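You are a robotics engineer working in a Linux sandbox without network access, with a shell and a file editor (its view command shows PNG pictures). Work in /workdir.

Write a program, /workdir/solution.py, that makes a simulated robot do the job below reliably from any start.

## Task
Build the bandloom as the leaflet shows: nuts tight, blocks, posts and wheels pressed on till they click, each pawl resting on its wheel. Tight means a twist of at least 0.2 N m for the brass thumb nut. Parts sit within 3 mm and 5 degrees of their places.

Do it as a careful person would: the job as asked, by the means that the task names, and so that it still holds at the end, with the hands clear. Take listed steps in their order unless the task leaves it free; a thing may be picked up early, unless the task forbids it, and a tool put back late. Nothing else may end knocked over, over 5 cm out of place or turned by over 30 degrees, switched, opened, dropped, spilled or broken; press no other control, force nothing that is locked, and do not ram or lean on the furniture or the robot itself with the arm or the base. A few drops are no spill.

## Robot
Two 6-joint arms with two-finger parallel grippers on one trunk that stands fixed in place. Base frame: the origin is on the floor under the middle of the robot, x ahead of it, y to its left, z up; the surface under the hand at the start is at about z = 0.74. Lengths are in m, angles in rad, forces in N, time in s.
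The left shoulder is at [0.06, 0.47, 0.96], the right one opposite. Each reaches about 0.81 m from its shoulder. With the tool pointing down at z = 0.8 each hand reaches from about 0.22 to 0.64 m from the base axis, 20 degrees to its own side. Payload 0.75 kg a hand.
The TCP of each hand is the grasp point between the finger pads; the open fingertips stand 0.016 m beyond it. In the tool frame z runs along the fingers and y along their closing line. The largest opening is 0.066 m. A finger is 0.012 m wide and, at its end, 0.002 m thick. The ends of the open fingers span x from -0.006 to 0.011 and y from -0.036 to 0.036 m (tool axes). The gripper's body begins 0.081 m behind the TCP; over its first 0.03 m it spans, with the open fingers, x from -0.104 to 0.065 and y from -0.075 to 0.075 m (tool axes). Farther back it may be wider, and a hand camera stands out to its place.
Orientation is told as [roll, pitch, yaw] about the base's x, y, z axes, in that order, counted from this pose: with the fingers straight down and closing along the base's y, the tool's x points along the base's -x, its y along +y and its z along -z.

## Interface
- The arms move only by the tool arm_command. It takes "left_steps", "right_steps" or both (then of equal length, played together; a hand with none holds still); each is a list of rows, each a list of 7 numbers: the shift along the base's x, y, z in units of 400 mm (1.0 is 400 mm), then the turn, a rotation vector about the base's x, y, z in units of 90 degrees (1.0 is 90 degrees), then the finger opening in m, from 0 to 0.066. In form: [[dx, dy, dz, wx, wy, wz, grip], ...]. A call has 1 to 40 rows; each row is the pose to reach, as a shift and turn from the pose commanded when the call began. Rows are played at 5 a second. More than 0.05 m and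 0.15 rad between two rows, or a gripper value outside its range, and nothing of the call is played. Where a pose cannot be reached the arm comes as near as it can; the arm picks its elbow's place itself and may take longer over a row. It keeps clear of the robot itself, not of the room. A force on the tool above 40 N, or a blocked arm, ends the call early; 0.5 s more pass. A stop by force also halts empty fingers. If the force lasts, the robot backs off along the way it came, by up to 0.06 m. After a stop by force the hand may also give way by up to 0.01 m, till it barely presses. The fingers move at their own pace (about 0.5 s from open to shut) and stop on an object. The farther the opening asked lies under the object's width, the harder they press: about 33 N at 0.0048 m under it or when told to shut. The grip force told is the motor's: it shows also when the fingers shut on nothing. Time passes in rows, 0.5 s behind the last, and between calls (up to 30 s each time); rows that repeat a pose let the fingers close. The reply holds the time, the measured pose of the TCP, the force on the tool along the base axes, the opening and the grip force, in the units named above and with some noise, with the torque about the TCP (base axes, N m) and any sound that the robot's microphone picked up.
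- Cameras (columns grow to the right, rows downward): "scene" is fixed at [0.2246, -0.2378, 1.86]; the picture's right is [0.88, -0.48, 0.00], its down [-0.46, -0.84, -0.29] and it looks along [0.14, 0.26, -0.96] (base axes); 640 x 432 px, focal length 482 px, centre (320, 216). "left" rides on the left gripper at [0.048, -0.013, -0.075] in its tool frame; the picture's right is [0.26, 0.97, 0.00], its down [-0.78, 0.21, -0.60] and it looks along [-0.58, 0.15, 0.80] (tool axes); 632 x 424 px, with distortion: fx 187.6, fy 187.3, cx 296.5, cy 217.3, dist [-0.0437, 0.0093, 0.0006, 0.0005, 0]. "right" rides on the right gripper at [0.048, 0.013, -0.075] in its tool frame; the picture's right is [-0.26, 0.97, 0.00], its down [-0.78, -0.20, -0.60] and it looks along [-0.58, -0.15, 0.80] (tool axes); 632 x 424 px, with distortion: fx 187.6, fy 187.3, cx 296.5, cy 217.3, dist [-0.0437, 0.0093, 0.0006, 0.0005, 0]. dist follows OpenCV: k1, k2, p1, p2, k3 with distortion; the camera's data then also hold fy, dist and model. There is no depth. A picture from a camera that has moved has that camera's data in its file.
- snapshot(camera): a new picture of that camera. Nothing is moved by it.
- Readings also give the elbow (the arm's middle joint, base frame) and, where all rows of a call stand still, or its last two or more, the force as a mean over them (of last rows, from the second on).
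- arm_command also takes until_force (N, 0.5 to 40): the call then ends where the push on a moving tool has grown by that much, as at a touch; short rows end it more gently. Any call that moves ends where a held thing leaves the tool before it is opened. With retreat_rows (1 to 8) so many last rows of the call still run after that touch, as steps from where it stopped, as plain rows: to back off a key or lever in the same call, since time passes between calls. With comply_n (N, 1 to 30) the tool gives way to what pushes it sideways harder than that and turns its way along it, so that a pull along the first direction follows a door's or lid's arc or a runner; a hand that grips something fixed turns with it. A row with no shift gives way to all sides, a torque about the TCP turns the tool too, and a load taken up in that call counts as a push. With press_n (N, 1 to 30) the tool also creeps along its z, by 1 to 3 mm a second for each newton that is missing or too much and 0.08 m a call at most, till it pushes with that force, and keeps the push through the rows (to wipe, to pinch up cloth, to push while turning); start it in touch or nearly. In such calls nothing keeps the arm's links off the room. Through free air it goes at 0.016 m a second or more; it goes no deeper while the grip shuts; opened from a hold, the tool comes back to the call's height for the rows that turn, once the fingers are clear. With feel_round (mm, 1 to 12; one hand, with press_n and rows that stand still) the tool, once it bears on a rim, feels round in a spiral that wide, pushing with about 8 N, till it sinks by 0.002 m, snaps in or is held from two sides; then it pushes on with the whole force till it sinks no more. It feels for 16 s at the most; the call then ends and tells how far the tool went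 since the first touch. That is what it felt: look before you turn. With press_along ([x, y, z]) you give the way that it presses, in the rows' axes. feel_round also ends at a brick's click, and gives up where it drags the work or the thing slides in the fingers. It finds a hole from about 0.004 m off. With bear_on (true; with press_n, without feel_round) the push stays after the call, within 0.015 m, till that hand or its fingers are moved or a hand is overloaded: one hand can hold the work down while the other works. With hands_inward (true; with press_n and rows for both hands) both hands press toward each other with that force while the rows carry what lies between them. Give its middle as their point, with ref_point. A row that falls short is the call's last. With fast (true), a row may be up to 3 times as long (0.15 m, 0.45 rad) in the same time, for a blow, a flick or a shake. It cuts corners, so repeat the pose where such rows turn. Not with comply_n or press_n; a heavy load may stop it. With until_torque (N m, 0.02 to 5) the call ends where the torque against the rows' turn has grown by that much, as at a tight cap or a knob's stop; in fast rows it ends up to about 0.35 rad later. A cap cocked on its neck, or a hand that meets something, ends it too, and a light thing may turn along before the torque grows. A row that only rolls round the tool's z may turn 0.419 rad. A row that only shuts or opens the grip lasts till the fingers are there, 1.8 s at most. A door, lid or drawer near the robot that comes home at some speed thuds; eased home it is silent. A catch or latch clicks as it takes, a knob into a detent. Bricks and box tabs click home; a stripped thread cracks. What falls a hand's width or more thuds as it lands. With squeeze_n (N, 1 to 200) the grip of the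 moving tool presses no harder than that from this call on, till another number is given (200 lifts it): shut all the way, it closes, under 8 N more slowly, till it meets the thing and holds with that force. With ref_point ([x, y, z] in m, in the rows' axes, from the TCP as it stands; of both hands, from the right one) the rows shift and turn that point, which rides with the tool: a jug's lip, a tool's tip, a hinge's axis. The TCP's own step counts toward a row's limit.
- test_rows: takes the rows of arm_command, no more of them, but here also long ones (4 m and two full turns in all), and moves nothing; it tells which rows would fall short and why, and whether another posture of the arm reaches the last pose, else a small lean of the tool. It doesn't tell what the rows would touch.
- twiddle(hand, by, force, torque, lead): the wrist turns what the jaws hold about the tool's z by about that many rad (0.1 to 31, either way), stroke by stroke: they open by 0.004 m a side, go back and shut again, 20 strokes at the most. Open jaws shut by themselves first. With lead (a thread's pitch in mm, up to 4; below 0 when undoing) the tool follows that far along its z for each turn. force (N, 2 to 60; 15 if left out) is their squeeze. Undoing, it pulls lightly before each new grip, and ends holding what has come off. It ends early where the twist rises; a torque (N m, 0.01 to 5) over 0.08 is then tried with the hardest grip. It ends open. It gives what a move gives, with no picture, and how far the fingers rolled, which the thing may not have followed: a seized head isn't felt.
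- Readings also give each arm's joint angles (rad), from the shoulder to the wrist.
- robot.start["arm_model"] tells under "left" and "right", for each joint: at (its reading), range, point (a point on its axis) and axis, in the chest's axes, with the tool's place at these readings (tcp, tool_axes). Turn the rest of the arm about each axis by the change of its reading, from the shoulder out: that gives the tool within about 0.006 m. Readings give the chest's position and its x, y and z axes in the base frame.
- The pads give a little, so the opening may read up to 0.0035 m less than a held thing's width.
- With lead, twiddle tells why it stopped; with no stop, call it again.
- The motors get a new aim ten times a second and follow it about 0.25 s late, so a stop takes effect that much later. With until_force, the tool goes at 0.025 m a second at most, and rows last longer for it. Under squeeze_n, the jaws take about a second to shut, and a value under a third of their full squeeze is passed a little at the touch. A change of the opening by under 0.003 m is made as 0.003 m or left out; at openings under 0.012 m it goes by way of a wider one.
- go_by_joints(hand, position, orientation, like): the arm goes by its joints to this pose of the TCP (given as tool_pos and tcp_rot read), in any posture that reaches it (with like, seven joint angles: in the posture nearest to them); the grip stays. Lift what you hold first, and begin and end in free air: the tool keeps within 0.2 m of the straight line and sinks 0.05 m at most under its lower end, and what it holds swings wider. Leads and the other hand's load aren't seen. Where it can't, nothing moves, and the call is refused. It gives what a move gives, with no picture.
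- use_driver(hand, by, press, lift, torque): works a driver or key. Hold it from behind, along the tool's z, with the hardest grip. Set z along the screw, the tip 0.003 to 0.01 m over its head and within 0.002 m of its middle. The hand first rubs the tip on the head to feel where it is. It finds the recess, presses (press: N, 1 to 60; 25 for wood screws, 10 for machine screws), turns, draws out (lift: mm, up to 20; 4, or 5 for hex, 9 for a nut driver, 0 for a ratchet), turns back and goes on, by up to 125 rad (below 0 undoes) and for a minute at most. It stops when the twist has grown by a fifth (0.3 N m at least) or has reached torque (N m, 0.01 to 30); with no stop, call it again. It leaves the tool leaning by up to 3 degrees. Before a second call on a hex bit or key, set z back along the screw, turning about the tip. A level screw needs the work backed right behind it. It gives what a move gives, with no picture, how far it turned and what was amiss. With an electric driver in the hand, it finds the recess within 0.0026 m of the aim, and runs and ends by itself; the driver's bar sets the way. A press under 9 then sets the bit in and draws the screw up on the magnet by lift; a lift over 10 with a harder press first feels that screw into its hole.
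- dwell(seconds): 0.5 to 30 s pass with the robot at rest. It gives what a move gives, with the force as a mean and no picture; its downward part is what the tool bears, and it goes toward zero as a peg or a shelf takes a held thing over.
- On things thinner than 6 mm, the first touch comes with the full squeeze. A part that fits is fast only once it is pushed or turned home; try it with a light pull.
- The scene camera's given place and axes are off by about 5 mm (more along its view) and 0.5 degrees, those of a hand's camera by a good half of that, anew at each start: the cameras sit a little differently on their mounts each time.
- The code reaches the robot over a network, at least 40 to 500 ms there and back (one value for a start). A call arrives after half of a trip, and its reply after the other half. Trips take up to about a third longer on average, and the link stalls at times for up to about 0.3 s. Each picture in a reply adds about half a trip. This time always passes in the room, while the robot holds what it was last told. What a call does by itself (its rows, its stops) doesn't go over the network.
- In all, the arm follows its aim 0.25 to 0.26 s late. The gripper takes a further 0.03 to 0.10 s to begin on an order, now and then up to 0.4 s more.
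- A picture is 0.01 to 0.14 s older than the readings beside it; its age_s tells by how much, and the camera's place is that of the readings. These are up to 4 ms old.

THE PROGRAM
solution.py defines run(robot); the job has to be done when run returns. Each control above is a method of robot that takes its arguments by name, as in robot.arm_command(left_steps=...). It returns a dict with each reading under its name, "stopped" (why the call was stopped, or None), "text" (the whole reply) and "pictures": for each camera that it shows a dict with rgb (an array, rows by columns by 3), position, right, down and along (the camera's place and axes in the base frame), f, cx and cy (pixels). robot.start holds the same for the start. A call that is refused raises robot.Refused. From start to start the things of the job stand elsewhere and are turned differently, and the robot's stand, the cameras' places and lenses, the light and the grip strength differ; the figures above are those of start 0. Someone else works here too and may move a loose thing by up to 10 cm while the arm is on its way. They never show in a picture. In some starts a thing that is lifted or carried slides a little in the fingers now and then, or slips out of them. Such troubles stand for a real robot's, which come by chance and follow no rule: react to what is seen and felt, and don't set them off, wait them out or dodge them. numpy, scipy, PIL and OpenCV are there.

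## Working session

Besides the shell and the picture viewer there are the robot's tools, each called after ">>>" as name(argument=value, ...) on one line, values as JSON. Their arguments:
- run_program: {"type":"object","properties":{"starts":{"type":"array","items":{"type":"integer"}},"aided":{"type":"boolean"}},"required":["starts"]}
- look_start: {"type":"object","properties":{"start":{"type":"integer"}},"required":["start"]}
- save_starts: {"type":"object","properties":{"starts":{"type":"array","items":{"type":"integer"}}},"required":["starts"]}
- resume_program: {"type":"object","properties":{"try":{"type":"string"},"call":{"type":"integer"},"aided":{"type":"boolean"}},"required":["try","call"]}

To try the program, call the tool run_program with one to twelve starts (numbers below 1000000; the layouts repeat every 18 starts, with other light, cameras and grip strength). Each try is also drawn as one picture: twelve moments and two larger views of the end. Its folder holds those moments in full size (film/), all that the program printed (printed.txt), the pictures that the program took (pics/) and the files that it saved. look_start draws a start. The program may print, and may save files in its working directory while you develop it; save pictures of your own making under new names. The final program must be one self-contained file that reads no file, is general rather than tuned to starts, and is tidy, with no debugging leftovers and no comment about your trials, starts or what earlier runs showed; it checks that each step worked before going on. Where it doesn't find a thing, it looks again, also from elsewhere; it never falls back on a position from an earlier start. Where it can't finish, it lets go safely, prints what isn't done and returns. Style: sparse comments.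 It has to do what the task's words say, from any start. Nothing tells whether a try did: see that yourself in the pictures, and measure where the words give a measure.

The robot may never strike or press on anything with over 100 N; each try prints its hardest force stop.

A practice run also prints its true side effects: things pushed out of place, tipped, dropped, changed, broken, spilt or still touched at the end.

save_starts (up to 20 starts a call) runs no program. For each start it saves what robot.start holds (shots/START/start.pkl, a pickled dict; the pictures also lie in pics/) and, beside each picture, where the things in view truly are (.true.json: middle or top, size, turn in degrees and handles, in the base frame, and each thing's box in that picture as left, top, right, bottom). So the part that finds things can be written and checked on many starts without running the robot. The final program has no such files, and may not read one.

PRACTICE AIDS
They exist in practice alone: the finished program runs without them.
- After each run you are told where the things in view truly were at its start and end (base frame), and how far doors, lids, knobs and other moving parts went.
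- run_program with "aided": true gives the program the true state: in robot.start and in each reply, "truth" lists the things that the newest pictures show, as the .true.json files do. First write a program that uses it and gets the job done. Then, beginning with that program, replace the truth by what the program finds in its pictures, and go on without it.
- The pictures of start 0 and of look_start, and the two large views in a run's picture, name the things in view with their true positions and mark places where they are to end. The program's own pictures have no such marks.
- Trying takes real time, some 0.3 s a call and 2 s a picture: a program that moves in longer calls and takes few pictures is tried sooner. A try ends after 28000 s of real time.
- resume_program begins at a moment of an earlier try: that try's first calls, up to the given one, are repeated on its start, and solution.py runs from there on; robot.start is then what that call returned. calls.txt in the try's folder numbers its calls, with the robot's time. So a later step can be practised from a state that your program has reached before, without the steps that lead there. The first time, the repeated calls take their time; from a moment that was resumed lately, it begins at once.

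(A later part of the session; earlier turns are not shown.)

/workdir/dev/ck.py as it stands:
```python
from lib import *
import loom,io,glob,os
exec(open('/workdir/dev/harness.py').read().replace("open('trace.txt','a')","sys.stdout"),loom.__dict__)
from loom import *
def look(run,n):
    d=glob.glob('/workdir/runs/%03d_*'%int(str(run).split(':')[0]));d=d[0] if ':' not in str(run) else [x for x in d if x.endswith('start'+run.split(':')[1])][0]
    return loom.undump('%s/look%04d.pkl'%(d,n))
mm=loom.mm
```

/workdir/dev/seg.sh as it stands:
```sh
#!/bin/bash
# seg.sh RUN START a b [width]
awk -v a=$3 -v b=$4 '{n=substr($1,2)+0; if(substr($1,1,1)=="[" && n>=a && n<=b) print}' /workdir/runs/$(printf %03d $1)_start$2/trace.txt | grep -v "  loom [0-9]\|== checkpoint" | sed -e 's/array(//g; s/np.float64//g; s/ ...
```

>>> run_program(starts=[78,79,80,83,84,85,87,88,90,93,95,104])

```text
start 78: the program ran to its end; ended at 3510 s after 1604 calls; force stops 0; side effects: none; picture: runs/055_start78/film.png
truly, at the start (base frame, m): band loom base middle [0.526, 0.198, 0.779], turned -90.0 degrees; eared loom side middle [0.428, 0.659, 0.791], turned -18.0 degrees; plain loom side middle [0.488, 0.473, 0.786], turned -180.0 degrees; notched brace middle [0.557, -0.12, 0.76], turned 0.0 degrees; round warp beam middle [0.556, -0.003, 0.771], turned -90.0 degrees; notched brace middle [0.558, -0.166, 0.76], turned 0.0 degrees; round warp beam middle [0.556, -0.065, 0.771], turned -90.0 degrees; orange pawl middle [0.356, -0.165, 0.755], turned -180.0 degrees; orange pawl middle [0.31, -0.081, 0.753], turned -132.0 degrees; white rigid heddle middle [0.549, 0.395, 0.794], turned -90.0 degrees; yellow weft bobbin middle [0.398, -0.092, 0.776], turned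 123.0 degrees; brass thumb nut middle [0.344, 0.394, 0.756], turned -90.0 degrees; brass thumb nut middle [0.401, 0.394, 0.756], turned -90.0 degrees; black ratchet wheel middle [0.342, 0.263, 0.763], turned -113.0 degrees; black ratchet wheel middle [0.341, 0.069, 0.763], turned -7.0 degrees; bearing block middle [0.35, -0.028, 0.756], turned 26.0 degrees
truly, at the end (base frame, m): band loom base middle [0.451, 0.212, 0.779], turned -89.0 degrees; eared loom side middle [0.365, 0.21, 0.809], turned -89.0 degrees; plain loom side middle [0.487, 0.212, 0.802], turned 91.0 degrees; notched brace middle [0.432, 0.156, 0.806], turned 1.0 degrees; round warp beam middle [0.426, 0.096, 0.816], turned -89.0 degrees; notched brace middle [0.43, 0.266, 0.806], turned 1.0 degrees; round warp beam middle [0.421, 0.326, 0.816], turned 91.0 degrees; orange pawl middle [0.331, 0.308, 0.844], turned 91.0 degrees; orange pawl middle [0.336, 0.11, 0.844], turned -89.0 degrees; white rigid heddle middle [0.429, 0.211, 0.84], turned -89.0 degrees; yellow weft bobbin middle [0.547, 0.144, 0.792], turned -123.0 degrees; brass thumb nut middle [0.39, 0.21, 0.782], turned -78.0 degrees; brass thumb nut middle [0.47, 0.212, 0.782], turned -100.0 degrees; black ratchet wheel middle [0.322, 0.324, 0.816], turned -89.0 degrees; black ratchet wheel middle [0.327, 0.094, 0.816], turned -89.0 degrees; bearing block middle [0.346, 0.324, 0.839], turned 92.0 degrees
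undone []

start 79: the program ran to its end; ended at 3656 s after 1361 calls; force stops 0; side effects: none; picture: runs/055_start79/film.png
truly, at the start (base frame, m): band loom base middle [0.525, 0.2, 0.779], turned -90.0 degrees; eared loom side middle [0.538, 0.64, 0.793], turned 16.0 degrees; plain loom side middle [0.49, 0.475, 0.786], turned -180.0 degrees; notched brace middle [0.555, -0.118, 0.76], turned 0.0 degrees; round warp beam middle [0.554, -0.001, 0.771], turned -90.0 degrees; notched brace middle [0.555, -0.164, 0.76], turned 0.0 degrees; round warp beam middle [0.554, -0.063, 0.771], turned -90.0 degrees; orange pawl middle [0.353, -0.162, 0.755], turned -180.0 degrees; orange pawl middle [0.306, -0.231, 0.746], turned -72.0 degrees; white rigid heddle middle [0.55, 0.397, 0.794], turned -90.0 degrees; yellow weft bobbin middle [0.404, -0.272, 0.755], turned -166.0 degrees; brass thumb nut middle [0.344, 0.273, 0.756], turned -89.0 degrees; brass thumb nut middle [0.348, 0.347, 0.756], turned 42.0 degrees; black ratchet wheel middle [0.365, 0.032, 0.763], turned -143.0 degrees; black ratchet wheel middle [0.35, 0.173, 0.763], turned 53.0 degrees; bearing block middle [0.358, -0.075, 0.756], turned 27.0 degrees
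truly, at the end (base frame, m): band loom base middle [0.475, 0.213, 0.779], turned -101.0 degrees; eared loom side middle [0.389, 0.23, 0.809], turned -101.0 degrees; plain loom side middle [0.51, 0.207, 0.802], turned 79.0 degrees; notched brace middle [0.465, 0.271, 0.806], turned -11.0 degrees; round warp beam middle [0.424, 0.105, 0.816], turned -101.0 degrees; notched brace middle [0.444, 0.163, 0.806], turned -11.0 degrees; round warp beam middle [0.468, 0.331, 0.816], turned -100.0 degrees; orange pawl middle [0.353, -0.161, 0.755], turned -180.0 degrees; orange pawl middle [0.306, -0.231, 0.746], turned -72.0 degrees; white rigid heddle middle [0.55, 0.398, 0.794], turned -90.0 degrees; yellow weft bobbin middle [0.533, -0.299, 0.755], turned 44.0 degrees; brass thumb nut middle [0.494, 0.21, 0.782], turned -19.0 degrees; brass thumb nut middle [0.415, 0.225, 0.782], turned -60.0 degrees; black ratchet wheel middle [0.394, 0.446, 0.763], turned 120.0 degrees; black ratchet wheel middle [0.457, 0.736, 0.754], turned -58.0 degrees; bearing block middle [0.556, 0.315, 0.839], turned 77.0 degrees
undone ['block', 'block', 'block', 'wheel', 'wheel', 'pawl', 'pawl', 'post', 'post', 'bobbin', 'heddle']

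start 80: the program ran to its end; ended at 2940 s after 1352 calls; force stops 0; side effects: none; picture: runs/055_start80/film.png
truly, at the start (base frame, m): band loom base middle [0.525, 0.2, 0.779], turned -90.0 degrees; eared loom side middle [0.433, 0.667, 0.792], turned -48.0 degrees; plain loom side middle [0.49, 0.475, 0.786], turned -180.0 degrees; notched brace middle [0.555, -0.118, 0.76], turned 0.0 degrees; round warp beam middle [0.554, -0.001, 0.771], turned -90.0 degrees; notched brace middle [0.555, -0.164, 0.76], turned 0.0 degrees; round warp beam middle [0.554, -0.063, 0.771], turned -90.0 degrees; orange pawl middle [0.353, -0.162, 0.755], turned -180.0 degrees; orange pawl middle [0.419, -0.234, 0.755], turned 14.0 degrees; white rigid heddle middle [0.55, 0.397, 0.794], turned -90.0 degrees; yellow weft bobbin middle [0.478, -0.216, 0.776], turned -90.0 degrees; brass thumb nut middle [0.333, 0.262, 0.756], turned -147.0 degrees; brass thumb nut middle [0.305, 0.2, 0.749], turned -46.0 degrees; black ratchet wheel middle [0.308, 0.009, 0.761], turned 40.0 degrees; black ratchet wheel middle [0.303, -0.107, 0.76], turned 97.0 degrees; bearing block middle [0.343, -0.202, 0.756], turned 102.0 degrees
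truly, at the end (base frame, m): band loom base middle [0.476, 0.223, 0.779], turned -93.0 degrees; eared loom side middle [0.39, 0.227, 0.809], turned -93.0 degrees; plain loom side middle [0.512, 0.222, 0.802], turned 87.0 degrees; notched brace middle [0.458, 0.28, 0.806], turned -3.0 degrees; round warp beam middle [0.453, 0.34, 0.816], turned -93.0 degrees; notched brace middle [0.453, 0.169, 0.806], turned -3.0 degrees; round warp beam middle [0.443, 0.11, 0.816], turned -92.0 degrees; orange pawl middle [0.366, 0.327, 0.844], turned 86.0 degrees; orange pawl middle [0.355, 0.13, 0.843], turned -93.0 degrees; white rigid heddle middle [0.456, 0.224, 0.84], turned -93.0 degrees; yellow weft bobbin middle [0.568, 0.148, 0.792], turned -28.0 degrees; brass thumb nut middle [0.416, 0.226, 0.782], turned -19.0 degrees; brass thumb nut middle [0.496, 0.222, 0.782], turned -35.0 degrees; black ratchet wheel middle [0.354, 0.345, 0.816], turned 88.0 degrees; black ratchet wheel middle [0.344, 0.114, 0.816], turned 88.0 degrees; bearing block middle [0.532, 0.106, 0.839], turned -93.0 degrees
undone []

start 83: the program ran to its end; ended at 3433 s after 1507 calls; force stops 0; side effects: none; picture: runs/055_start83/film.png
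truly, at the start (base frame, m): band loom base middle [0.525, 0.1, 0.779], turned -90.0 degrees; eared loom side middle [0.466, 0.51, 0.793], turned 163.0 degrees; plain loom side middle [0.49, 0.375, 0.786], turned 180.0 degrees; notched brace middle [0.555, -0.218, 0.76], turned 0.0 degrees; round warp beam middle [0.554, -0.101, 0.771], turned -90.0 degrees; notched brace middle [0.555, -0.264, 0.76], turned 0.0 degrees; round warp beam middle [0.554, -0.163, 0.771], turned -90.0 degrees; orange pawl middle [0.353, -0.262, 0.755], turned -180.0 degrees; orange pawl middle [0.301, -0.096, 0.746], turned 110.0 degrees; white rigid heddle middle [0.55, 0.297, 0.794], turned -90.0 degrees; yellow weft bobbin middle [0.503, -0.36, 0.767], turned -66.0 degrees; brass thumb nut middle [0.319, 0.272, 0.756], turned 158.0 degrees; brass thumb nut middle [0.383, 0.256, 0.756], turned -173.0 degrees; black ratchet wheel middle [0.341, 0.104, 0.763], turned -134.0 degrees; black ratchet wheel middle [0.324, -0.204, 0.763], turned -65.0 degrees; bearing block middle [0.363, -0.095, 0.756], turned -17.0 degrees
truly, at the end (base frame, m): band loom base middle [0.436, 0.114, 0.779], turned -89.0 degrees; eared loom side middle [0.35, 0.112, 0.809], turned -89.0 degrees; plain loom side middle [0.473, 0.114, 0.802], turned 91.0 degrees; notched brace middle [0.415, 0.168, 0.806], turned 1.0 degrees; round warp beam middle [0.411, -0.002, 0.816], turned -89.0 degrees; notched brace middle [0.416, 0.059, 0.806], turned 1.0 degrees; round warp beam middle [0.406, 0.229, 0.816], turned -89.0 degrees; orange pawl middle [0.32, 0.21, 0.844], turned 91.0 degrees; orange pawl middle [0.322, 0.013, 0.844], turned -89.0 degrees; white rigid heddle middle [0.418, 0.114, 0.84], turned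 91.0 degrees; yellow weft bobbin middle [0.532, 0.044, 0.792], turned -152.0 degrees; brass thumb nut middle [0.456, 0.114, 0.782], turned 47.0 degrees; brass thumb nut middle [0.376, 0.113, 0.782], turned 47.0 degrees; black ratchet wheel middle [0.307, 0.227, 0.816], turned 91.0 degrees; black ratchet wheel middle [0.312, -0.003, 0.816], turned 91.0 degrees; bearing block middle [0.333, 0.227, 0.839], turned -89.0 degrees
undone []

start 84: the program ran to its end; ended at 3203 s after 1487 calls; force stops 0; side effects: none; picture: runs/055_start84/film.png
truly, at the start (base frame, m): band loom base middle [0.527, 0.187, 0.779], turned -90.0 degrees; eared loom side middle [0.539, 0.654, 0.791], turned -25.0 degrees; plain loom side middle [0.491, 0.462, 0.786], turned -180.0 degrees; notched brace middle [0.557, -0.131, 0.76], turned 0.0 degrees; round warp beam middle [0.556, -0.014, 0.771], turned -90.0 degrees; notched brace middle [0.557, -0.177, 0.76], turned 0.0 degrees; round warp beam middle [0.556, -0.076, 0.771], turned -90.0 degrees; orange pawl middle [0.355, -0.175, 0.755], turned -180.0 degrees; orange pawl middle [0.355, -0.225, 0.755], turned -180.0 degrees; white rigid heddle middle [0.551, 0.384, 0.794], turned -90.0 degrees; yellow weft bobbin middle [0.419, -0.043, 0.776], turned 117.0 degrees; brass thumb nut middle [0.303, 0.344, 0.752], turned -82.0 degrees; brass thumb nut middle [0.343, 0.269, 0.756], turned -172.0 degrees; black ratchet wheel middle [0.337, -0.021, 0.763], turned -23.0 degrees; black ratchet wheel middle [0.31, -0.101, 0.761], turned -118.0 degrees; bearing block middle [0.332, 0.038, 0.756], turned 30.0 degrees
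truly, at the end (base frame, m): band loom base middle [0.474, 0.196, 0.779], turned -100.0 degrees; eared loom side middle [0.389, 0.212, 0.809], turned -100.0 degrees; plain loom side middle [0.51, 0.19, 0.802], turned 80.0 degrees; notched brace middle [0.463, 0.254, 0.806], turned -10.0 degrees; round warp beam middle [0.427, 0.088, 0.816], turned -100.0 degrees; notched brace middle [0.444, 0.146, 0.806], turned -10.0 degrees; round warp beam middle [0.468, 0.314, 0.816], turned 80.0 degrees; orange pawl middle [0.341, 0.119, 0.844], turned -100.0 degrees; orange pawl middle [0.376, 0.314, 0.844], turned 80.0 degrees; white rigid heddle middle [0.454, 0.2, 0.84], turned -100.0 degrees; yellow weft bobbin middle [0.556, 0.11, 0.792], turned 151.0 degrees; brass thumb nut middle [0.415, 0.207, 0.782], turned -103.0 degrees; brass thumb nut middle [0.493, 0.193, 0.782], turned -128.0 degrees; black ratchet wheel middle [0.33, 0.106, 0.816], turned -100.0 degrees; black ratchet wheel middle [0.37, 0.332, 0.816], turned 80.0 degrees; bearing block middle [0.555, 0.298, 0.839], turned -100.0 degrees
undone []

start 85: the program ran to its end; ended at 3616 s after 1448 calls; force stops 0; side effects: none; picture: runs/055_start85/film.png
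truly, at the start (base frame, m): band loom base middle [0.526, 0.2, 0.779], turned -90.0 degrees; eared loom side middle [0.534, 0.6, 0.793], turned 177.0 degrees; plain loom side middle [0.49, 0.475, 0.786], turned 180.0 degrees; notched brace middle [0.555, -0.118, 0.76], turned 0.0 degrees; round warp beam middle [0.554, -0.001, 0.771], turned -90.0 degrees; notched brace middle [0.639, -0.16, 0.76], turned 4.0 degrees; round warp beam middle [0.554, -0.063, 0.771], turned -90.0 degrees; orange pawl middle [0.353, -0.162, 0.755], turned -180.0 degrees; orange pawl middle [0.334, -0.202, 0.755], turned -160.0 degrees; white rigid heddle middle [0.55, 0.397, 0.794], turned -90.0 degrees; yellow weft bobbin middle [0.486, -0.256, 0.767], turned 75.0 degrees; brass thumb nut middle [0.326, 0.407, 0.756], turned -26.0 degrees; brass thumb nut middle [0.356, 0.342, 0.756], turned -8.0 degrees; black ratchet wheel middle [0.364, 0.063, 0.763], turned -5.0 degrees; black ratchet wheel middle [0.349, -0.039, 0.763], turned 157.0 degrees; bearing block middle [0.32, 0.142, 0.756], turned 37.0 degrees
truly, at the end (base frame, m): band loom base middle [0.487, 0.218, 0.779], turned -93.0 degrees; eared loom side middle [0.401, 0.223, 0.809], turned -93.0 degrees; plain loom side middle [0.523, 0.216, 0.802], turned 87.0 degrees; notched brace middle [0.463, 0.164, 0.806], turned -3.0 degrees; round warp beam middle [0.467, 0.335, 0.816], turned -93.0 degrees; notched brace middle [0.47, 0.274, 0.806], turned -3.0 degrees; round warp beam middle [0.453, 0.105, 0.816], turned -93.0 degrees; orange pawl middle [0.365, 0.126, 0.844], turned -93.0 degrees; orange pawl middle [0.376, 0.323, 0.844], turned 87.0 degrees; white rigid heddle middle [0.466, 0.219, 0.84], turned -94.0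 degrees; yellow weft bobbin middle [0.578, 0.142, 0.792], turned 110.0 degrees; brass thumb nut middle [0.507, 0.216, 0.782], turned -169.0 degrees; brass thumb nut middle [0.427, 0.221, 0.782], turned 101.0 degrees; black ratchet wheel middle [0.354, 0.11, 0.816], turned 87.0 degrees; black ratchet wheel middle [0.368, 0.34, 0.816], turned 87.0 degrees; bearing block middle [0.378, 0.109, 0.839], turned 87.0 degrees
undone []

start 87: the program ran to its end; ended at 3525 s after 1455 calls; force stops 0; side effects: none; picture: runs/055_start87/film.png
truly, at the start (base frame, m): band loom base middle [0.525, 0.2, 0.779], turned -90.0 degrees; eared loom side middle [0.541, 0.593, 0.793], turned 5.0 degrees; plain loom side middle [0.49, 0.475, 0.786], turned 180.0 degrees; notched brace middle [0.555, -0.118, 0.76], turned 0.0 degrees; round warp beam middle [0.554, -0.001, 0.771], turned -90.0 degrees; notched brace middle [0.555, -0.164, 0.76], turned 0.0 degrees; round warp beam middle [0.554, -0.063, 0.771], turned -90.0 degrees; orange pawl middle [0.353, -0.162, 0.755], turned 180.0 degrees; orange pawl middle [0.343, -0.205, 0.755], turned -157.0 degrees; white rigid heddle middle [0.55, 0.397, 0.794], turned -90.0 degrees; yellow weft bobbin middle [0.478, -0.216, 0.776], turned -90.0 degrees; brass thumb nut middle [0.377, 0.306, 0.756], turned 27.0 degrees; brass thumb nut middle [0.32, 0.268, 0.756], turned 123.0 degrees; black ratchet wheel middle [0.357, 0.021, 0.763], turned -18.0 degrees; black ratchet wheel middle [0.341, 0.178, 0.763], turned 57.0 degrees; bearing block middle [0.423, -0.029, 0.756], turned -92.0 degrees
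truly, at the end (base frame, m): band loom base middle [0.481, 0.22, 0.779], turned -95.0 degrees; eared loom side middle [0.395, 0.228, 0.809], turned -95.0 degrees; plain loom side middle [0.518, 0.218, 0.802], turned 86.0 degrees; notched brace middle [0.465, 0.277, 0.806], turned -4.0 degrees; round warp beam middle [0.445, 0.108, 0.816], turned -94.0 degrees; notched brace middle [0.457, 0.167, 0.806], turned 175.0 degrees; round warp beam middle [0.463, 0.337, 0.816], turned 85.0 degrees; orange pawl middle [0.358, 0.132, 0.844], turned -95.0 degrees; orange pawl middle [0.373, 0.328, 0.844], turned 85.0 degrees; white rigid heddle middle [0.462, 0.223, 0.84], turned -95.0 degrees; yellow weft bobbin middle [0.571, 0.143, 0.792], turned -51.0 degrees; brass thumb nut middle [0.501, 0.219, 0.782], turned 54.0 degrees; brass thumb nut middle [0.421, 0.225, 0.782], turned 15.0 degrees; black ratchet wheel middle [0.364, 0.346, 0.816], turned 85.0 degrees; black ratchet wheel middle [0.347, 0.116, 0.816], turned 86.0 degrees; bearing block middle [0.388, 0.343, 0.839], turned 84.0 degrees
undone []

start 88: the program ran to its end; ended at 3802 s after 1629 calls; force stops 0; side effects: none; picture: runs/055_start88/film.png
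truly, at the start (base frame, m): band loom base middle [0.526, 0.2, 0.779], turned -90.0 degrees; eared loom side middle [0.537, 0.643, 0.794], turned 167.0 degrees; plain loom side middle [0.49, 0.475, 0.786], turned 180.0 degrees; notched brace middle [0.555, -0.118, 0.76], turned 0.0 degrees; round warp beam middle [0.554, -0.001, 0.771], turned -90.0 degrees; notched brace middle [0.555, -0.164, 0.76], turned 0.0 degrees; round warp beam middle [0.554, -0.063, 0.771], turned -90.0 degrees; orange pawl middle [0.353, -0.162, 0.755], turned -180.0 degrees; orange pawl middle [0.347, -0.126, 0.755], turned -10.0 degrees; white rigid heddle middle [0.55, 0.397, 0.794], turned -90.0 degrees; yellow weft bobbin middle [0.333, -0.287, 0.755], turned 169.0 degrees; brass thumb nut middle [0.379, 0.217, 0.756], turned 111.0 degrees; brass thumb nut middle [0.306, 0.252, 0.749], turned 34.0 degrees; black ratchet wheel middle [0.316, 0.114, 0.763], turned -118.0 degrees; black ratchet wheel middle [0.348, -0.044, 0.763], turned 72.0 degrees; bearing block middle [0.382, 0.299, 0.756], turned -32.0 degrees
truly, at the end (base frame, m): band loom base middle [0.441, 0.216, 0.779], turned -98.0 degrees; eared loom side middle [0.355, 0.228, 0.809], turned -99.0 degrees; plain loom side middle [0.477, 0.21, 0.802], turned 82.0 degrees; notched brace middle [0.428, 0.273, 0.806], turned -8.0 degrees; round warp beam middle [0.397, 0.106, 0.816], turned -98.0 degrees; notched brace middle [0.412, 0.165, 0.806], turned -8.0 degrees; round warp beam middle [0.43, 0.334, 0.816], turned -98.0 degrees; orange pawl middle [0.341, 0.33, 0.844], turned 81.0 degrees; orange pawl middle [0.311, 0.135, 0.844], turned -99.0 degrees; white rigid heddle middle [0.419, 0.219, 0.84], turned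 82.0 degrees; yellow weft bobbin middle [0.524, 0.132, 0.792], turned 163.0 degrees; brass thumb nut middle [0.46, 0.213, 0.782], turned 3.0 degrees; brass thumb nut middle [0.381, 0.224, 0.782], turned 80.0 degrees; black ratchet wheel middle [0.332, 0.348, 0.816], turned -98.0 degrees; black ratchet wheel middle [0.299, 0.12, 0.816], turned 82.0 degrees; bearing block middle [0.357, 0.344, 0.839], turned 81.0 degrees
undone []

start 90: the program ran to its end; ended at 3243 s after 1515 calls; force stops 0; side effects: none; picture: runs/055_start90/film.png
truly, at the start (base frame, m): band loom base middle [0.53, 0.092, 0.779], turned -90.0 degrees; eared loom side middle [0.431, 0.501, 0.793], turned 174.0 degrees; plain loom side middle [0.495, 0.367, 0.786], turned 180.0 degrees; notched brace middle [0.559, -0.226, 0.76], turned 0.0 degrees; round warp beam middle [0.558, -0.109, 0.771], turned -90.0 degrees; notched brace middle [0.593, -0.264, 0.76], turned -4.0 degrees; round warp beam middle [0.558, -0.171, 0.771], turned -90.0 degrees; orange pawl middle [0.357, -0.269, 0.755], turned 180.0 degrees; orange pawl middle [0.394, -0.363, 0.752], turned -107.0 degrees; white rigid heddle middle [0.555, 0.289, 0.794], turned -90.0 degrees; yellow weft bobbin middle [0.444, -0.389, 0.755], turned 178.0 degrees; brass thumb nut middle [0.359, 0.233, 0.756], turned 171.0 degrees; brass thumb nut middle [0.311, 0.344, 0.749], turned 175.0 degrees; black ratchet wheel middle [0.313, 0.107, 0.762], turned 105.0 degrees; black ratchet wheel middle [0.334, -0.192, 0.763], turned -144.0 degrees; bearing block middle [0.38, -0.073, 0.756], turned 170.0 degrees
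truly, at the end (base frame, m): band loom base middle [0.45, 0.115, 0.779], turned -95.0 degrees; eared loom side middle [0.364, 0.123, 0.809], turned -95.0 degrees; plain loom side middle [0.486, 0.112, 0.802], turned 85.0 degrees; notched brace middle [0.425, 0.062, 0.806], turned 175.0 degrees; round warp beam middle [0.413, 0.002, 0.816], turned -95.0 degrees; notched brace middle [0.434, 0.172, 0.806], turned -5.0 degrees; round warp beam middle [0.433, 0.232, 0.816], turned 85.0 degrees; orange pawl middle [0.341, 0.224, 0.844], turned 85.0 degrees; orange pawl middle [0.325, 0.027, 0.844], turned -95.0 degrees; white rigid heddle middle [0.43, 0.116, 0.84], turned -95.0 degrees; yellow weft bobbin middle [0.539, 0.037, 0.792], turned 15.0 degrees; brass thumb nut middle [0.469, 0.113, 0.782], turned -171.0 degrees; brass thumb nut middle [0.39, 0.12, 0.782], turned 138.0 degrees; black ratchet wheel middle [0.314, 0.011, 0.816], turned -95.0 degrees; black ratchet wheel middle [0.334, 0.24, 0.816], turned 85.0 degrees; bearing block middle [0.501, -0.005, 0.839], turned -95.0 degrees
undone []

start 93: the program ran to its end; ended at 9445 s after 2777 calls; force stops 1, the hardest at 40 N; side effects: hl wheel2 on the floor; hl pawl2 on the floor; hl keeper1 on the floor; hl rest1 on the floor; picture: runs/055_start93/film.png
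truly, at the start (base frame, m): band loom base middle [0.526, 0.2, 0.779], turned -90.0 degrees; eared loom side middle [0.535, 0.632, 0.793], turned 29.0 degrees; plain loom side middle [0.49, 0.475, 0.786], turned 180.0 degrees; notched brace middle [0.555, -0.118, 0.76], turned 0.0 degrees; round warp beam middle [0.554, -0.001, 0.771], turned -90.0 degrees; notched brace middle [0.554, -0.151, 0.76], turned -175.0 degrees; round warp beam middle [0.554, -0.063, 0.771], turned -90.0 degrees; orange pawl middle [0.353, -0.162, 0.755], turned -180.0 degrees; orange pawl middle [0.406, -0.255, 0.752], turned -101.0 degrees; white rigid heddle middle [0.55, 0.397, 0.794], turned -90.0 degrees; yellow weft bobbin middle [0.478, -0.216, 0.776], turned -90.0 degrees; brass thumb nut middle [0.306, 0.387, 0.75], turned -145.0 degrees; brass thumb nut middle [0.325, 0.313, 0.756], turned 100.0 degrees; black ratchet wheel middle [0.322, -0.09, 0.763], turned 69.0 degrees; black ratchet wheel middle [0.307, 0.147, 0.761], turned -121.0 degrees; bearing block middle [0.369, 0.089, 0.756], turned 0.0 degrees
truly, at the end (base frame, m): band loom base middle [0.464, -0.026, 0.79], turned -150.0 degrees; eared loom side middle [0.419, 0.051, 0.812], turned -150.0 degrees; plain loom side middle [0.481, -0.055, 0.816], turned 30.0 degrees; notched brace middle [0.499, 0.022, 0.814], turned -59.0 degrees; round warp beam middle [0.349, -0.055, 0.825], turned -126.0 degrees; notched brace middle [0.405, -0.033, 0.815], turned 121.0 degrees; round warp beam middle [0.546, 0.061, 0.823], turned 5.0 degrees; orange pawl middle [0.307, -0.301, 0.755], turned 175.0 degrees; orange pawl middle [0.35, -0.596, 0.006], turned -167.0 degrees; white rigid heddle middle [0.549, 0.239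, 0.794], turned -95.0 degrees; yellow weft bobbin middle [0.427, -0.366, 0.776], turned -95.0 degrees; brass thumb nut middle [0.473, -0.042, 0.794], turned -58.0 degrees; brass thumb nut middle [0.433, 0.027, 0.787], turned 76.0 degrees; black ratchet wheel middle [0.281, -0.227, 0.763], turned 65.0 degrees; black ratchet wheel middle [0.278, 0.728, 0.019], turned 29.0 degrees; bearing block middle [0.385, -0.43, 0.007], turned -56.0 degrees
undone ['beam', 'block', 'block', 'block', 'block', 'wheel', 'wheel', 'pawl', 'pawl', 'post', 'post', 'bobbin', 'heddle']

start 95: the program ran to its end; ended at 3602 s after 1571 calls; force stops 0; side effects: none; picture: runs/055_start95/film.png
truly, at the start (base frame, m): band loom base middle [0.526, 0.1, 0.779], turned -90.0 degrees; eared loom side middle [0.49, 0.489, 0.793], turned 180.0 degrees; plain loom side middle [0.49, 0.375, 0.786], turned 180.0 degrees; notched brace middle [0.555, -0.218, 0.76], turned 0.0 degrees; round warp beam middle [0.554, -0.101, 0.771], turned -90.0 degrees; notched brace middle [0.67, -0.279, 0.76], turned 5.0 degrees; round warp beam middle [0.554, -0.163, 0.771], turned -90.0 degrees; orange pawl middle [0.353, -0.262, 0.755], turned -180.0 degrees; orange pawl middle [0.428, -0.357, 0.751], turned -75.0 degrees; white rigid heddle middle [0.55, 0.297, 0.794], turned -90.0 degrees; yellow weft bobbin middle [0.348, -0.114, 0.776], turned 153.0 degrees; brass thumb nut middle [0.352, 0.129, 0.756], turned 165.0 degrees; brass thumb nut middle [0.3, 0.35, 0.747], turned -165.0 degrees; black ratchet wheel middle [0.32, 0.069, 0.763], turned -75.0 degrees; black ratchet wheel middle [0.308, -0.192, 0.761], turned 118.0 degrees; bearing block middle [0.369, -0.187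, 0.756], turned 54.0 degrees
truly, at the end (base frame, m): band loom base middle [0.418, 0.114, 0.779], turned -89.0 degrees; eared loom side middle [0.332, 0.112, 0.809], turned -89.0 degrees; plain loom side middle [0.454, 0.115, 0.802], turned 92.0 degrees; notched brace middle [0.396, 0.169, 0.806], turned 1.0 degrees; round warp beam middle [0.394, -0.001, 0.816], turned -88.0 degrees; notched brace middle [0.399, 0.059, 0.806], turned 1.0 degrees; round warp beam middle [0.388, 0.229, 0.816], turned 92.0 degrees; orange pawl middle [0.298, 0.21, 0.844], turned 91.0 degrees; orange pawl middle [0.304, 0.013, 0.844], turned -88.0 degrees; white rigid heddle middle [0.396, 0.114, 0.84], turned 91.0 degrees; yellow weft bobbin middle [0.515, 0.046, 0.792], turned -144.0 degrees; brass thumb nut middle [0.437, 0.115, 0.782], turned -72.0 degrees; brass thumb nut middle [0.357, 0.113, 0.782], turned -78.0 degrees; black ratchet wheel middle [0.289, 0.226, 0.816], turned -88.0 degrees; black ratchet wheel middle [0.295, -0.004, 0.816], turned 92.0 degrees; bearing block middle [0.482, 0.001, 0.839], turned -89.0 degrees
undone []

start 104: the program ran to its end; ended at 3167 s after 1492 calls; force stops 0; side effects: none; picture: runs/055_start104/film.png
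truly, at the start (base frame, m): band loom base middle [0.525, 0.1, 0.779], turned -90.0 degrees; eared loom side middle [0.477, 0.497, 0.793], turned 0.0 degrees; plain loom side middle [0.49, 0.375, 0.786], turned -180.0 degrees; notched brace middle [0.555, -0.218, 0.76], turned 0.0 degrees; round warp beam middle [0.554, -0.101, 0.771], turned -90.0 degrees; notched brace middle [0.555, -0.264, 0.76], turned 0.0 degrees; round warp beam middle [0.554, -0.163, 0.771], turned -90.0 degrees; orange pawl middle [0.353, -0.262, 0.755], turned -180.0 degrees; orange pawl middle [0.305, -0.327, 0.746], turned 84.0 degrees; white rigid heddle middle [0.55, 0.297, 0.794], turned -90.0 degrees; yellow weft bobbin middle [0.398, -0.359, 0.767], turned -114.0 degrees; brass thumb nut middle [0.37, 0.124, 0.756], turned 169.0 degrees; brass thumb nut middle [0.365, 0.212, 0.756], turned -154.0 degrees; black ratchet wheel middle [0.343, -0.18, 0.763], turned -29.0 degrees; black ratchet wheel middle [0.356, 0.058, 0.763], turned -50.0 degrees; bearing block middle [0.31, -0.097, 0.754], turned -90.0 degrees
truly, at the end (base frame, m): band loom base middle [0.431, 0.119, 0.779], turned -91.0 degrees; eared loom side middle [0.345, 0.121, 0.809], turned -91.0 degrees; plain loom side middle [0.467, 0.118, 0.802], turned 89.0 degrees; notched brace middle [0.409, 0.064, 0.806], turned -1.0 degrees; round warp beam middle [0.402, 0.004, 0.816], turned -91.0 degrees; notched brace middle [0.411, 0.175, 0.806], turned -1.0 degrees; round warp beam middle [0.406, 0.234, 0.816], turned -91.0 degrees; orange pawl middle [0.315, 0.221, 0.844], turned 89.0 degrees; orange pawl middle [0.311, 0.023, 0.844], turned -91.0 degrees; white rigid heddle middle [0.411, 0.12, 0.84], turned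 -91.0 degrees; yellow weft bobbin middle [0.525, 0.047, 0.792], turned 63.0 degrees; brass thumb nut middle [0.37, 0.121, 0.782], turned -87.0 degrees; brass thumb nut middle [0.45, 0.119, 0.782], turned -177.0 degrees; black ratchet wheel middle [0.307, 0.236, 0.816], turned -91.0 degrees; black ratchet wheel middle [0.302, 0.006, 0.816], turned 89.0 degrees; bearing block middle [0.331, 0.236, 0.839], turned 87.0 degrees
undone []
```

```bash
cd /workdir; for s in 78 80 83 84 85 87 88 90 95 104; do echo "$s: $(grep MISHAP runs/055_start$s/trace.txt | sed 's/MISHAP //; s/the //' | cut -c1-60 | tr '\n' ';')"; done; echo; grep "MISHAP\|checkpoint.*placed\|>>" runs/055_start93/trace.txt | cut -c1-170 | head -50
```

```text
78: [378] nut is not where it was;[1303] post is not where it was;[1515] heddle is not in its place;
80: 
83: [524] nut does not come tight;
84: 
85: [1285] post is not where it was;
87: [278] nut does not come tight;[1129] pawl is not in its place;[1293] post is not where it was;
88: [1353] fingers missed the post;[1564] heddle is not where it was;
90: [486] nut does not come tight;[640] brace is not where it was;[1368] post is not where it was;
95: [891] block does not go in;[1325] post is not where it was;[1342] post is not where it was;
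104: [435] nut slipped out;[625] brace slipped out;[1333] post is not where it was;

[141] == checkpoint 139 placed plain side cpu 70
[176] == checkpoint 174 placed eared side cpu 74
[370] == checkpoint 369 placed nut cpu 85
[572] == checkpoint 571 placed nut cpu 95
[618] == checkpoint 616 placed brace cpu 99
[749] MISHAP the brace does not go in
[796] == checkpoint 794 placed brace cpu 112
[844] == checkpoint 842 placed beam cpu 117
[933] MISHAP the beam does not go in
[937]   >> arm_command stopped in row 13 (right hand): the force on the tool passed its limit at 40 N (the readings are from after the stop); the commanded pose is now th
[937] MISHAP the right arm stopped: stopped in row 13 (right hand): the force on the tool passed its limit at 40 N (the readings are from after the stop); the commanded p
[938]   >> arm_command  stops so far: 1, the hardest at 40 N
[939]   >> arm_command  stops so far: 1, the hardest at 40 N
[940]   >> arm_command stopped in row 19 (right hand): the held thing left the tool; the commanded pose is now the measured one heard: thud, thud, thud / stops so far: 1,
[940] MISHAP the beam slipped out
[941]   >> arm_command  stops so far: 1, the hardest at 40 N
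[942]   >> arm_command  stops so far: 1, the hardest at 40 N
[943]   >> go_by_joints  stops so far: 1, the hardest at 40 N
[945]   >> arm_command  stops so far: 1, the hardest at 40 N
[947]   >> arm_command  stops so far: 1, the hardest at 40 N
[949]   >> arm_command  stops so far: 1, the hardest at 40 N
[950]   >> arm_command  stops so far: 1, the hardest at 40 N
[952]   >> arm_command  stops so far: 1, the hardest at 40 N
[953]   >> arm_command  stops so far: 1, the hardest at 40 N
[955]   >> arm_command  stops so far: 1, the hardest at 40 N
[957]   >> arm_command  stops so far: 1, the hardest at 40 N
[959]   >> arm_command  stops so far: 1, the hardest at 40 N
[961]   >> arm_command  stops so far: 1, the hardest at 40 N
[963]   >> arm_command  stops so far: 1, the hardest at 40 N
[965]   >> arm_command  stops so far: 1, the hardest at 40 N
[967]   >> arm_command  stops so far: 1, the hardest at 40 N
[969]   >> arm_command  stops so far: 1, the hardest at 40 N
[971]   >> arm_command  stops so far: 1, the hardest at 40 N
[973]   >> arm_command  stops so far: 1, the hardest at 40 N
[975]   >> arm_command  stops so far: 1, the hardest at 40 N
[977]   >> arm_command  stops so far: 1, the hardest at 40 N
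[978]   >> arm_command  stops so far: 1, the hardest at 40 N
[980]   >> arm_command  stops so far: 1, the hardest at 40 N
[981]   >> arm_command  stops so far: 1, the hardest at 40 N
[983]   >> arm_command  stops so far: 1, the hardest at 40 N
[985]   >> arm_command  stops so far: 1, the hardest at 40 N
[986]   >> arm_command  stops so far: 1, the hardest at 40 N
[988]   >> arm_command  stops so far: 1, the hardest at 40 N
[989]   >> arm_command  stops so far: 1, the hardest at 40 N
[991]   >> arm_command  stops so far: 1, the hardest at 40 N
[993]   >> arm_command  stops so far: 1, the hardest at 40 N
[994]   >> arm_command  stops so far: 1, the hardest at 40 N
[996]   >> arm_command  stops so far: 1, the hardest at 40 N
[998]   >> arm_command  stops so far: 1, the hardest at 40 N
[1000]   >> arm_command  stops so far: 1, the hardest at 40 N
```

View /workdir/runs/055_start93/film.png

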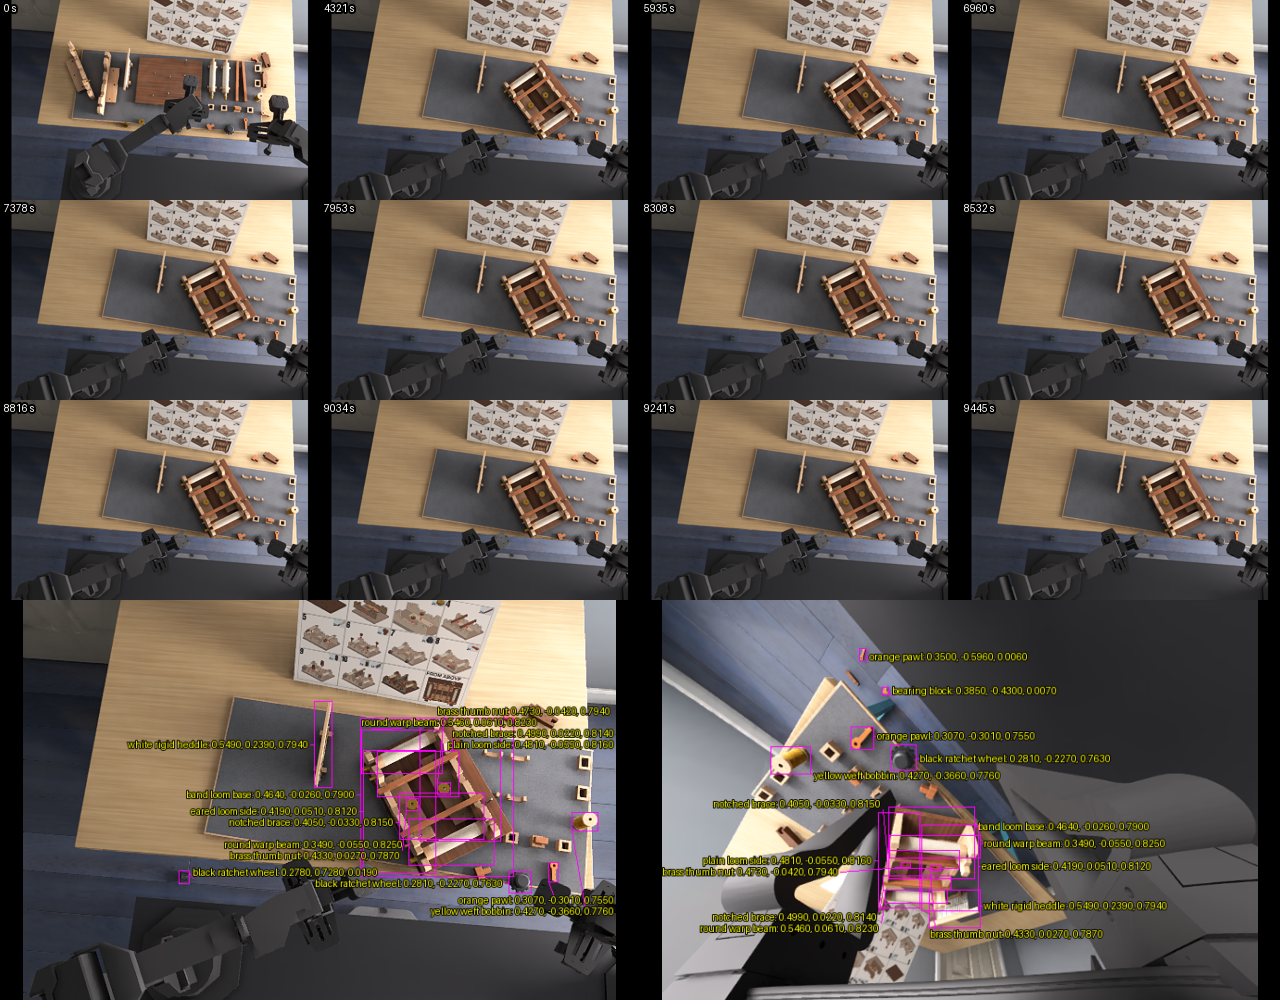

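```bash
cd /workdir; dev/seg.sh 55 93 845 941 140 | cut -c1-140; echo; dev/seg.sh 55 93 640 796 120 | grep -v "orient" | grep "hover\|MISHAP\|plan\|close\|placed\| in \|watch\|loom fit"
```

```text
[848] loom fit 0.74 0.74 -0.2 -0.7 0.1 0.0 0.1 2.3
[848] plan beam 0.6 ['R28']
[850] orient 0.70 0.70 34 0.5 -0.9 0.4 0.6 -0.8 -0.8
[850] seen 0.1 -0.0 -0.3 1.5 19.0 8.5 fit 0.72
[852] seen 0.1 0.3 -0.2 -1.3 -2.6 -1.5 fit 0.71
[858] close right beam miss 0.1 -0.6 -0.9 -0.7 -3.6 -1.3 gap 26.7 28.4 32.2
[860] hold -1.3 -1.6 0.4 0.1 13.8 -0.5 fit 0.69
[860] plan beam 0.2 ['R27']
[862] orient 0.56 0.57 49 -1.2 0.4 0.6 -1.3 -3.5 2.6
[862] hold 0.2 -0.1 0.1 0.1 -3.5 -0.3 fit 0.66
[862] watch 939 22.1 ('-93 66 152', 'lean 1.09')
[864] orient 0.69 0.69 80 -0.2 -2.9 -0.4 4.7 -2.1 1.5
[867] hold -1.1 0.0 -0.5 -2.4 -46.0 9.4 fit 0.51 0.65 0.35
[871] hover -0.7 -0.4 33.2 0.8 1.8 0.0
[872] tap -1.2 -0.7 27.1 -0.2 7.8 0.3 [4.2 8.1 1. ]
[873] tap -1.8 -0.6 25.0 -2.7 15.9 -6.4 [-1.5 0.5 1.2]
[876] hold 0.3 0.1 0.0 -0.1 -44.2 1.6 fit 0.65 0.68 0.60
[876] spiral 1.7 -0.2 23.6 -36.2 7.9 20.8 [ 5.2 9.6 -1.5]
[877] tap -2.5 -0.7 19.7 -3.3 16.7 -6.3 [2.8 6.7 2.2]
[878] tap -2.5 -0.7 18.8 -1.2 22.8 -3.1 [0.8 2.7 1.1]
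[881] hold -0.2 -0.2 -1.0 -5.8 -170.7 21.7 fit 0.66 0.67 0.63
[881] spiral 5.3 -0.2 17.4 -159.7 14.6 63.2 [ -8.8 -12.4 6.2]
[882] tap 2.1 -0.2 16.2 -1.3 12.6 -3.2 [-4.3 -3. 4.7]
[885] orient 0.63 0.63 49 -0.0 0.0 -0.0 -0.6 -0.0 0.2
[885] hold 0.1 -0.2 -0.9 -4.9 -185.4 21.2 fit 0.63 0.64 0.60
[889] hover 1.2 -0.2 17.7 -1.8 -1.8 -4.1
[890] tap -0.8 0.4 17.4 5.9 14.1 -6.5 [-3. 1.6 4.8]
[893] hold 0.8 -0.0 -2.2 -8.7 -196.0 26.5 fit 0.68 0.69 0.64
[893] spiral 5.5 -0.3 16.5 -176.1 5.8 65.4 [ -7.9 -11.8 6.6]
[894] tap -0.9 -0.6 18.6 -6.2 31.6 -14.4 [-3.3 2. 6.6]
[897] hold -0.1 -0.5 -1.4 -9.7 -105.6 18.4 fit 0.60 0.66 0.43
[897] spiral 3.4 -1.0 19.4 -91.5 6.1 28.6 [ 1.3 0.8 -0.1]
[898] tap -3.2 -0.3 23.6 4.5 31.6 2.9 [-1. 2.5 3.8]
[901] hold 1.5 0.2 0.4 5.7 -23.6 -1.0 fit 0.65 0.67 0.56
[905] hover 1.1 -0.4 29.3 3.3 4.6 1.2
[906] tap -2.1 -0.6 27.3 6.3 10.3 4.6 [3.4 9.8 2.9]
[909] hold 0.5 0.2 -0.2 2.0 30.3 -4.5 fit 0.69 0.70 0.63
[909] spiral 0.9 -1.9 21.2 38.1 -0.2 -2.7 [2.5 4.8 2.7]
[910] tap -1.8 -2.6 14.8 5.0 13.5 11.5 [ 5.5 14.1 -2.1]
[911] tap -1.8 -2.4 13.0 4.6 12.4 10.2 [-0.5 4.8 2.7]
[914] hold 1.2 0.1 -0.3 12.4 8.1 -9.0 fit 0.69 0.69 0.64
[914] spiral 0.8 -0.5 14.5 28.5 5.4 1.3 [ 3. 10.9 -0.7]
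[915] tap -2.6 -1.9 13.2 10.7 11.6 16.6 [2. 6.9 1.3]
[918] orient 0.58 0.60 38 1.0 2.4 0.4 -1.8 4.2 -3.0
[918] hold 0.2 0.1 0.0 -11.0 48.1 3.2 fit 0.68 0.71 0.58
[922] hover -0.1 -0.5 16.8 8.0 -3.3 17.7
[923] tap -0.2 -0.9 11.3 6.6 4.9 9.8 [ 3.4 6.2 -0.7]
[924] tap -0.3 -0.5 9.1 11.3 1.9 12.2 [-1.1 -1.1 4.6]
[927] hold 0.5 -0.1 -0.5 12.9 17.5 -11.3 fit 0.62 0.64 0.51
[927] spiral 1.9 1.7 10.1 39.8 -7.2 17.6 [-1. -0.5 2.8]
[928] tap -1.0 0.9 8.8 13.4 2.2 17.6 [3. 9. 1.8]
[931] hold 2.8 0.3 -0.0 -1.0 9.2 0.0 fit 0.58 0.66 0.35
[931] spiral 4.0 2.7 9.1 15.6 3.6 32.6 [-3.3 -6.4 7.5]
[932] tap 0.3 2.0 10.2 22.3 -8.9 17.4 [-1.5 -5.6 8.9]
[933] MISHAP the beam does not go in
[936] loom fit 0.72 0.72 -2.7 -6.3 -0.0 0.0 0.1 -14.3
[936] plan beam 2.5 ['R27', 'L28']
[937] >> arm_command stopped in row 13 (right hand): the force on the tool passed its limit at 40 N (the readings are from after the stop); 
[937] MISHAP the right arm stopped: stopped in row 13 (right hand): the force on the tool passed its limit at 40 N (the readings are from af
[938] >> arm_command stops so far: 1, the hardest at 40 N
[939] >> arm_command stops so far: 1, the hardest at 40 N
[939] aside [0.471 0.5102 0. ] 1000 1000 28 5 15 1000 1000 1000 29 11 18 1000 [1.02 1.02 1.19 2.39 1.32 1.02 1.02 1.02 1.18 1.76 1.29 1.02]
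[939] plan beam 2.5 ['R27', 'L28']
[940] >> arm_command stopped in row 19 (right hand): the held thing left the tool; the commanded pose is now the measured one heard: thud, t
[940] MISHAP the beam slipped out
[941] >> arm_command stops so far: 1, the hardest at 40 N

[642] close left brace miss 0.9 0.1 0.4 -0.3 4.8 2.1 gap 21.0 21.9 31.6
[646] plan brace 4.2 ['L21', 'R11', 'L11']
[654] close right brace miss -0.1 0.7 0.1 -0.1 -1.6 -4.4 gap 11.4 11.4 32.1
[658] plan brace 2.0 ['R11', 'L11']
[667] close left brace miss 0.3 -0.2 0.2 -1.9 -0.8 0.6 gap 11.1 11.4 32.1
[671] plan brace 0.0 ['L11']
[673] watch 211 11.4 ('-33 -224 17', 'lean 1.01')
[681] hover 0.0 -0.1 21.6 -0.8 2.8 -0.9
[690] in 0.8 6.9 0.9 28.4 -8.9 -13.5
[697] hover -0.4 -1.4 20.1 0.9 -0.1 2.7
[707] hover 1.0 -0.8 12.3 1.2 -2.4 -5.8
[723] hover 1.2 -2.1 11.9 -0.2 -1.4 -4.0
[739] hover 2.9 -3.2 11.3 -3.1 -5.9 -4.6
[749] MISHAP the brace does not go in
[752] loom fit 0.71 0.70 -1.3 1.7 0.1 0.2 0.1 8.7
[752] plan brace 0.0 ['L11']
[755] watch 230 13.0 ('56 -197 86', 'lean 1.02')
[764] hover -0.6 -0.1 21.0 -3.4 1.2 -2.9
[781] hover -0.7 -0.7 11.2 -1.7 1.7 -1.2
[792] in 0.6 0.6 0.2 3.2 -8.6 0.9
[796] placed 0.3 0.4 -0.0 0.1 -10.6 5.8 brace
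```

```bash
cd /workdir/dev; cat zz.py; ls ../runs/055_start93/look09[0-4]* ../runs/055_start93/look08[5-9]* | xargs -n1 basename | tr '\n' ' '; grep -n "BEAM = \|def side\|PLAIN = \|EARED = \|BRACE = " -A4 ../src/b_parts.py | cut -c1-220
```

```text
# zz.py RUN:start:n ... : zoom around the tool tip, plain and overlaid
from z import *
r=int(os.environ.get('R',70));ims=[]
for a in sys.argv[1:]:
    run,s,n=a.split(':');ims.append(zoom(run+':'+s,int(n),r,int(os.environ.get('W',300))/2/r,gamma=.75))
mont([i[0] for i in ims]+[i[1] for i in ims],'/tmp/a.png',len(ims))
look0850.pkl look0852.pkl look0860.pkl look0862.pkl look0867.pkl look0876.pkl look0881.pkl look0885.pkl look0893.pkl look0897.pkl look0901.pkl look0909.pkl look0914.pkl look0918.pkl look0927.pkl look0931.pkl 28:def side_shape(eared):
29-    rise = [(92.9, 74.8), (90.9, 88.7), (73.8, 88.7)] if eared else [(79.8, 74.8)]
30-    half = [(148, 0), (148, 62.8), (138, 74.8), (121.5, 74.8), (121.5, 44.9), (108.5, 44.9), (108.5, 74.8)] + rise + [
31-        (69.9, 49.8), (61.4, 49.8), (61.4, 39.9), (48.6, 39.9), (48.6, 49.8), (10.4, 49.8), (10.4, 36.9)]
32-    s = Shape().prism(mirrored(half), -6.7, 6.7, UPRIGHT).box(-85, 85, 6.7, 57, 0, 9.6)
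--
119:PLAIN = Kind('plain side', side_shape(False), 1, ups=SIDE_UPS, pinches=SIDE_PINCHES, mass=0.2, centre=(0, 8, 25))
120:EARED = Kind('eared side', side_shape(True), 1, ups=SIDE_UPS, pinches=SIDE_PINCHES, mass=0.2, centre=(0, 8, 26))
121:BRACE = Kind('brace', Shape().prism(mirrored([(74.1, 0), (74.1, 9.8), (89.8, 9.8), (89.8, 0), (99, 0), (99, 21.9)]), -5.7, 5.7, UPRIGHT),
122-             2, HALF_TURN, [EZ, EY, -EZ], 2, mass=0.03,
123-             pinches=[((x, 0, 11), axis, w) for x in (-50, -24, 0, 24, 50) for axis, w in ((EY, 11.4), (EZ, 21.9))])
124:BEAM = Kind('beam', Shape().lathe([(5, -93.4), (6, -92.4), (6, -72.9), (13.2, -72.9), (14.2, -71.9), (14.2, 71.9), (13.2, 72.9), (6, 72.9),
125-                                   (6, 90), (8.9, 90), (8.9, 92.5), (5.9, 92.5), (5.9, 106.1), (4.9, 107.1)]),
126-            2, ROUND, [EX], 0, [((0, 0, z), EY, 28.4) for z in (-40, -18, 4, 26, 48)], 0.07, (0, 0, 4))
127-BLOCK = Kind('block', Shape(1.5).box(-13.7, 13.7, -6.7, 6.7, 0, 14.5).box(-5.9, 5.9, -6.8, 6.8, -17.3, 0),
128-             4, HALF_TURN, [EY, -EZ, EZ, (0.91, 0, 0.41), EX], 2, centre=(0, 0, 1.8),
```

```bash
cd /workdir/dev; cat z.py | head -40; ls ../runs/055_start93/pics | sed -n '1,3p'; ls ../runs/055_start93/pics | wc -l; R=190 W=420 python zz.py 55:93:867 55:93:897 55:93:931
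```

```text
# z.py RUN n... : zoom on the held (or nearest) thing, plain and with overlay
from ck import *
def zoom(run,n,r=60,k=5,thing=None,gamma=.55):
    d=glob.glob('/workdir/runs/%03d_*'%int(str(run).split(':')[0]));d=d[0] if ':' not in str(run) else [x for x in d if x.endswith('start'+run.split(':')[1])][0]
    n=min((int(f[-8:-4]) for f in glob.glob(d+'/look*.pkl')),key=lambda m:abs(m-n))
    job,v=look(run,n);t=thing(job) if thing else job.held[0] if job.held else min((t for t in job.things if t.kind in KINDS[1:]),key=lambda t:norm(t.centre-apply(v.arm.tool(),TIP)))
    u=v.project(t.centre);c=(u[0]-r,u[1]-r,u[0]+r,u[1]+r)
    return [label(overlay(v,x,k,c,scenery=job.scenery(),gamma=gamma),n) for x in ([],[t]+[x for x in job.loom if x is not t])]
if __name__=='__main__':
    r=int(os.environ.get('R',60))
    ims=[zoom(sys.argv[1],int(n),r,220/r) for n in sys.argv[2:]]
    mont([i[0] for i in ims]+[i[1] for i in ims],'/tmp/a.png',len(ims))
000_left.json
000_left.png
000_right.json
2156
```

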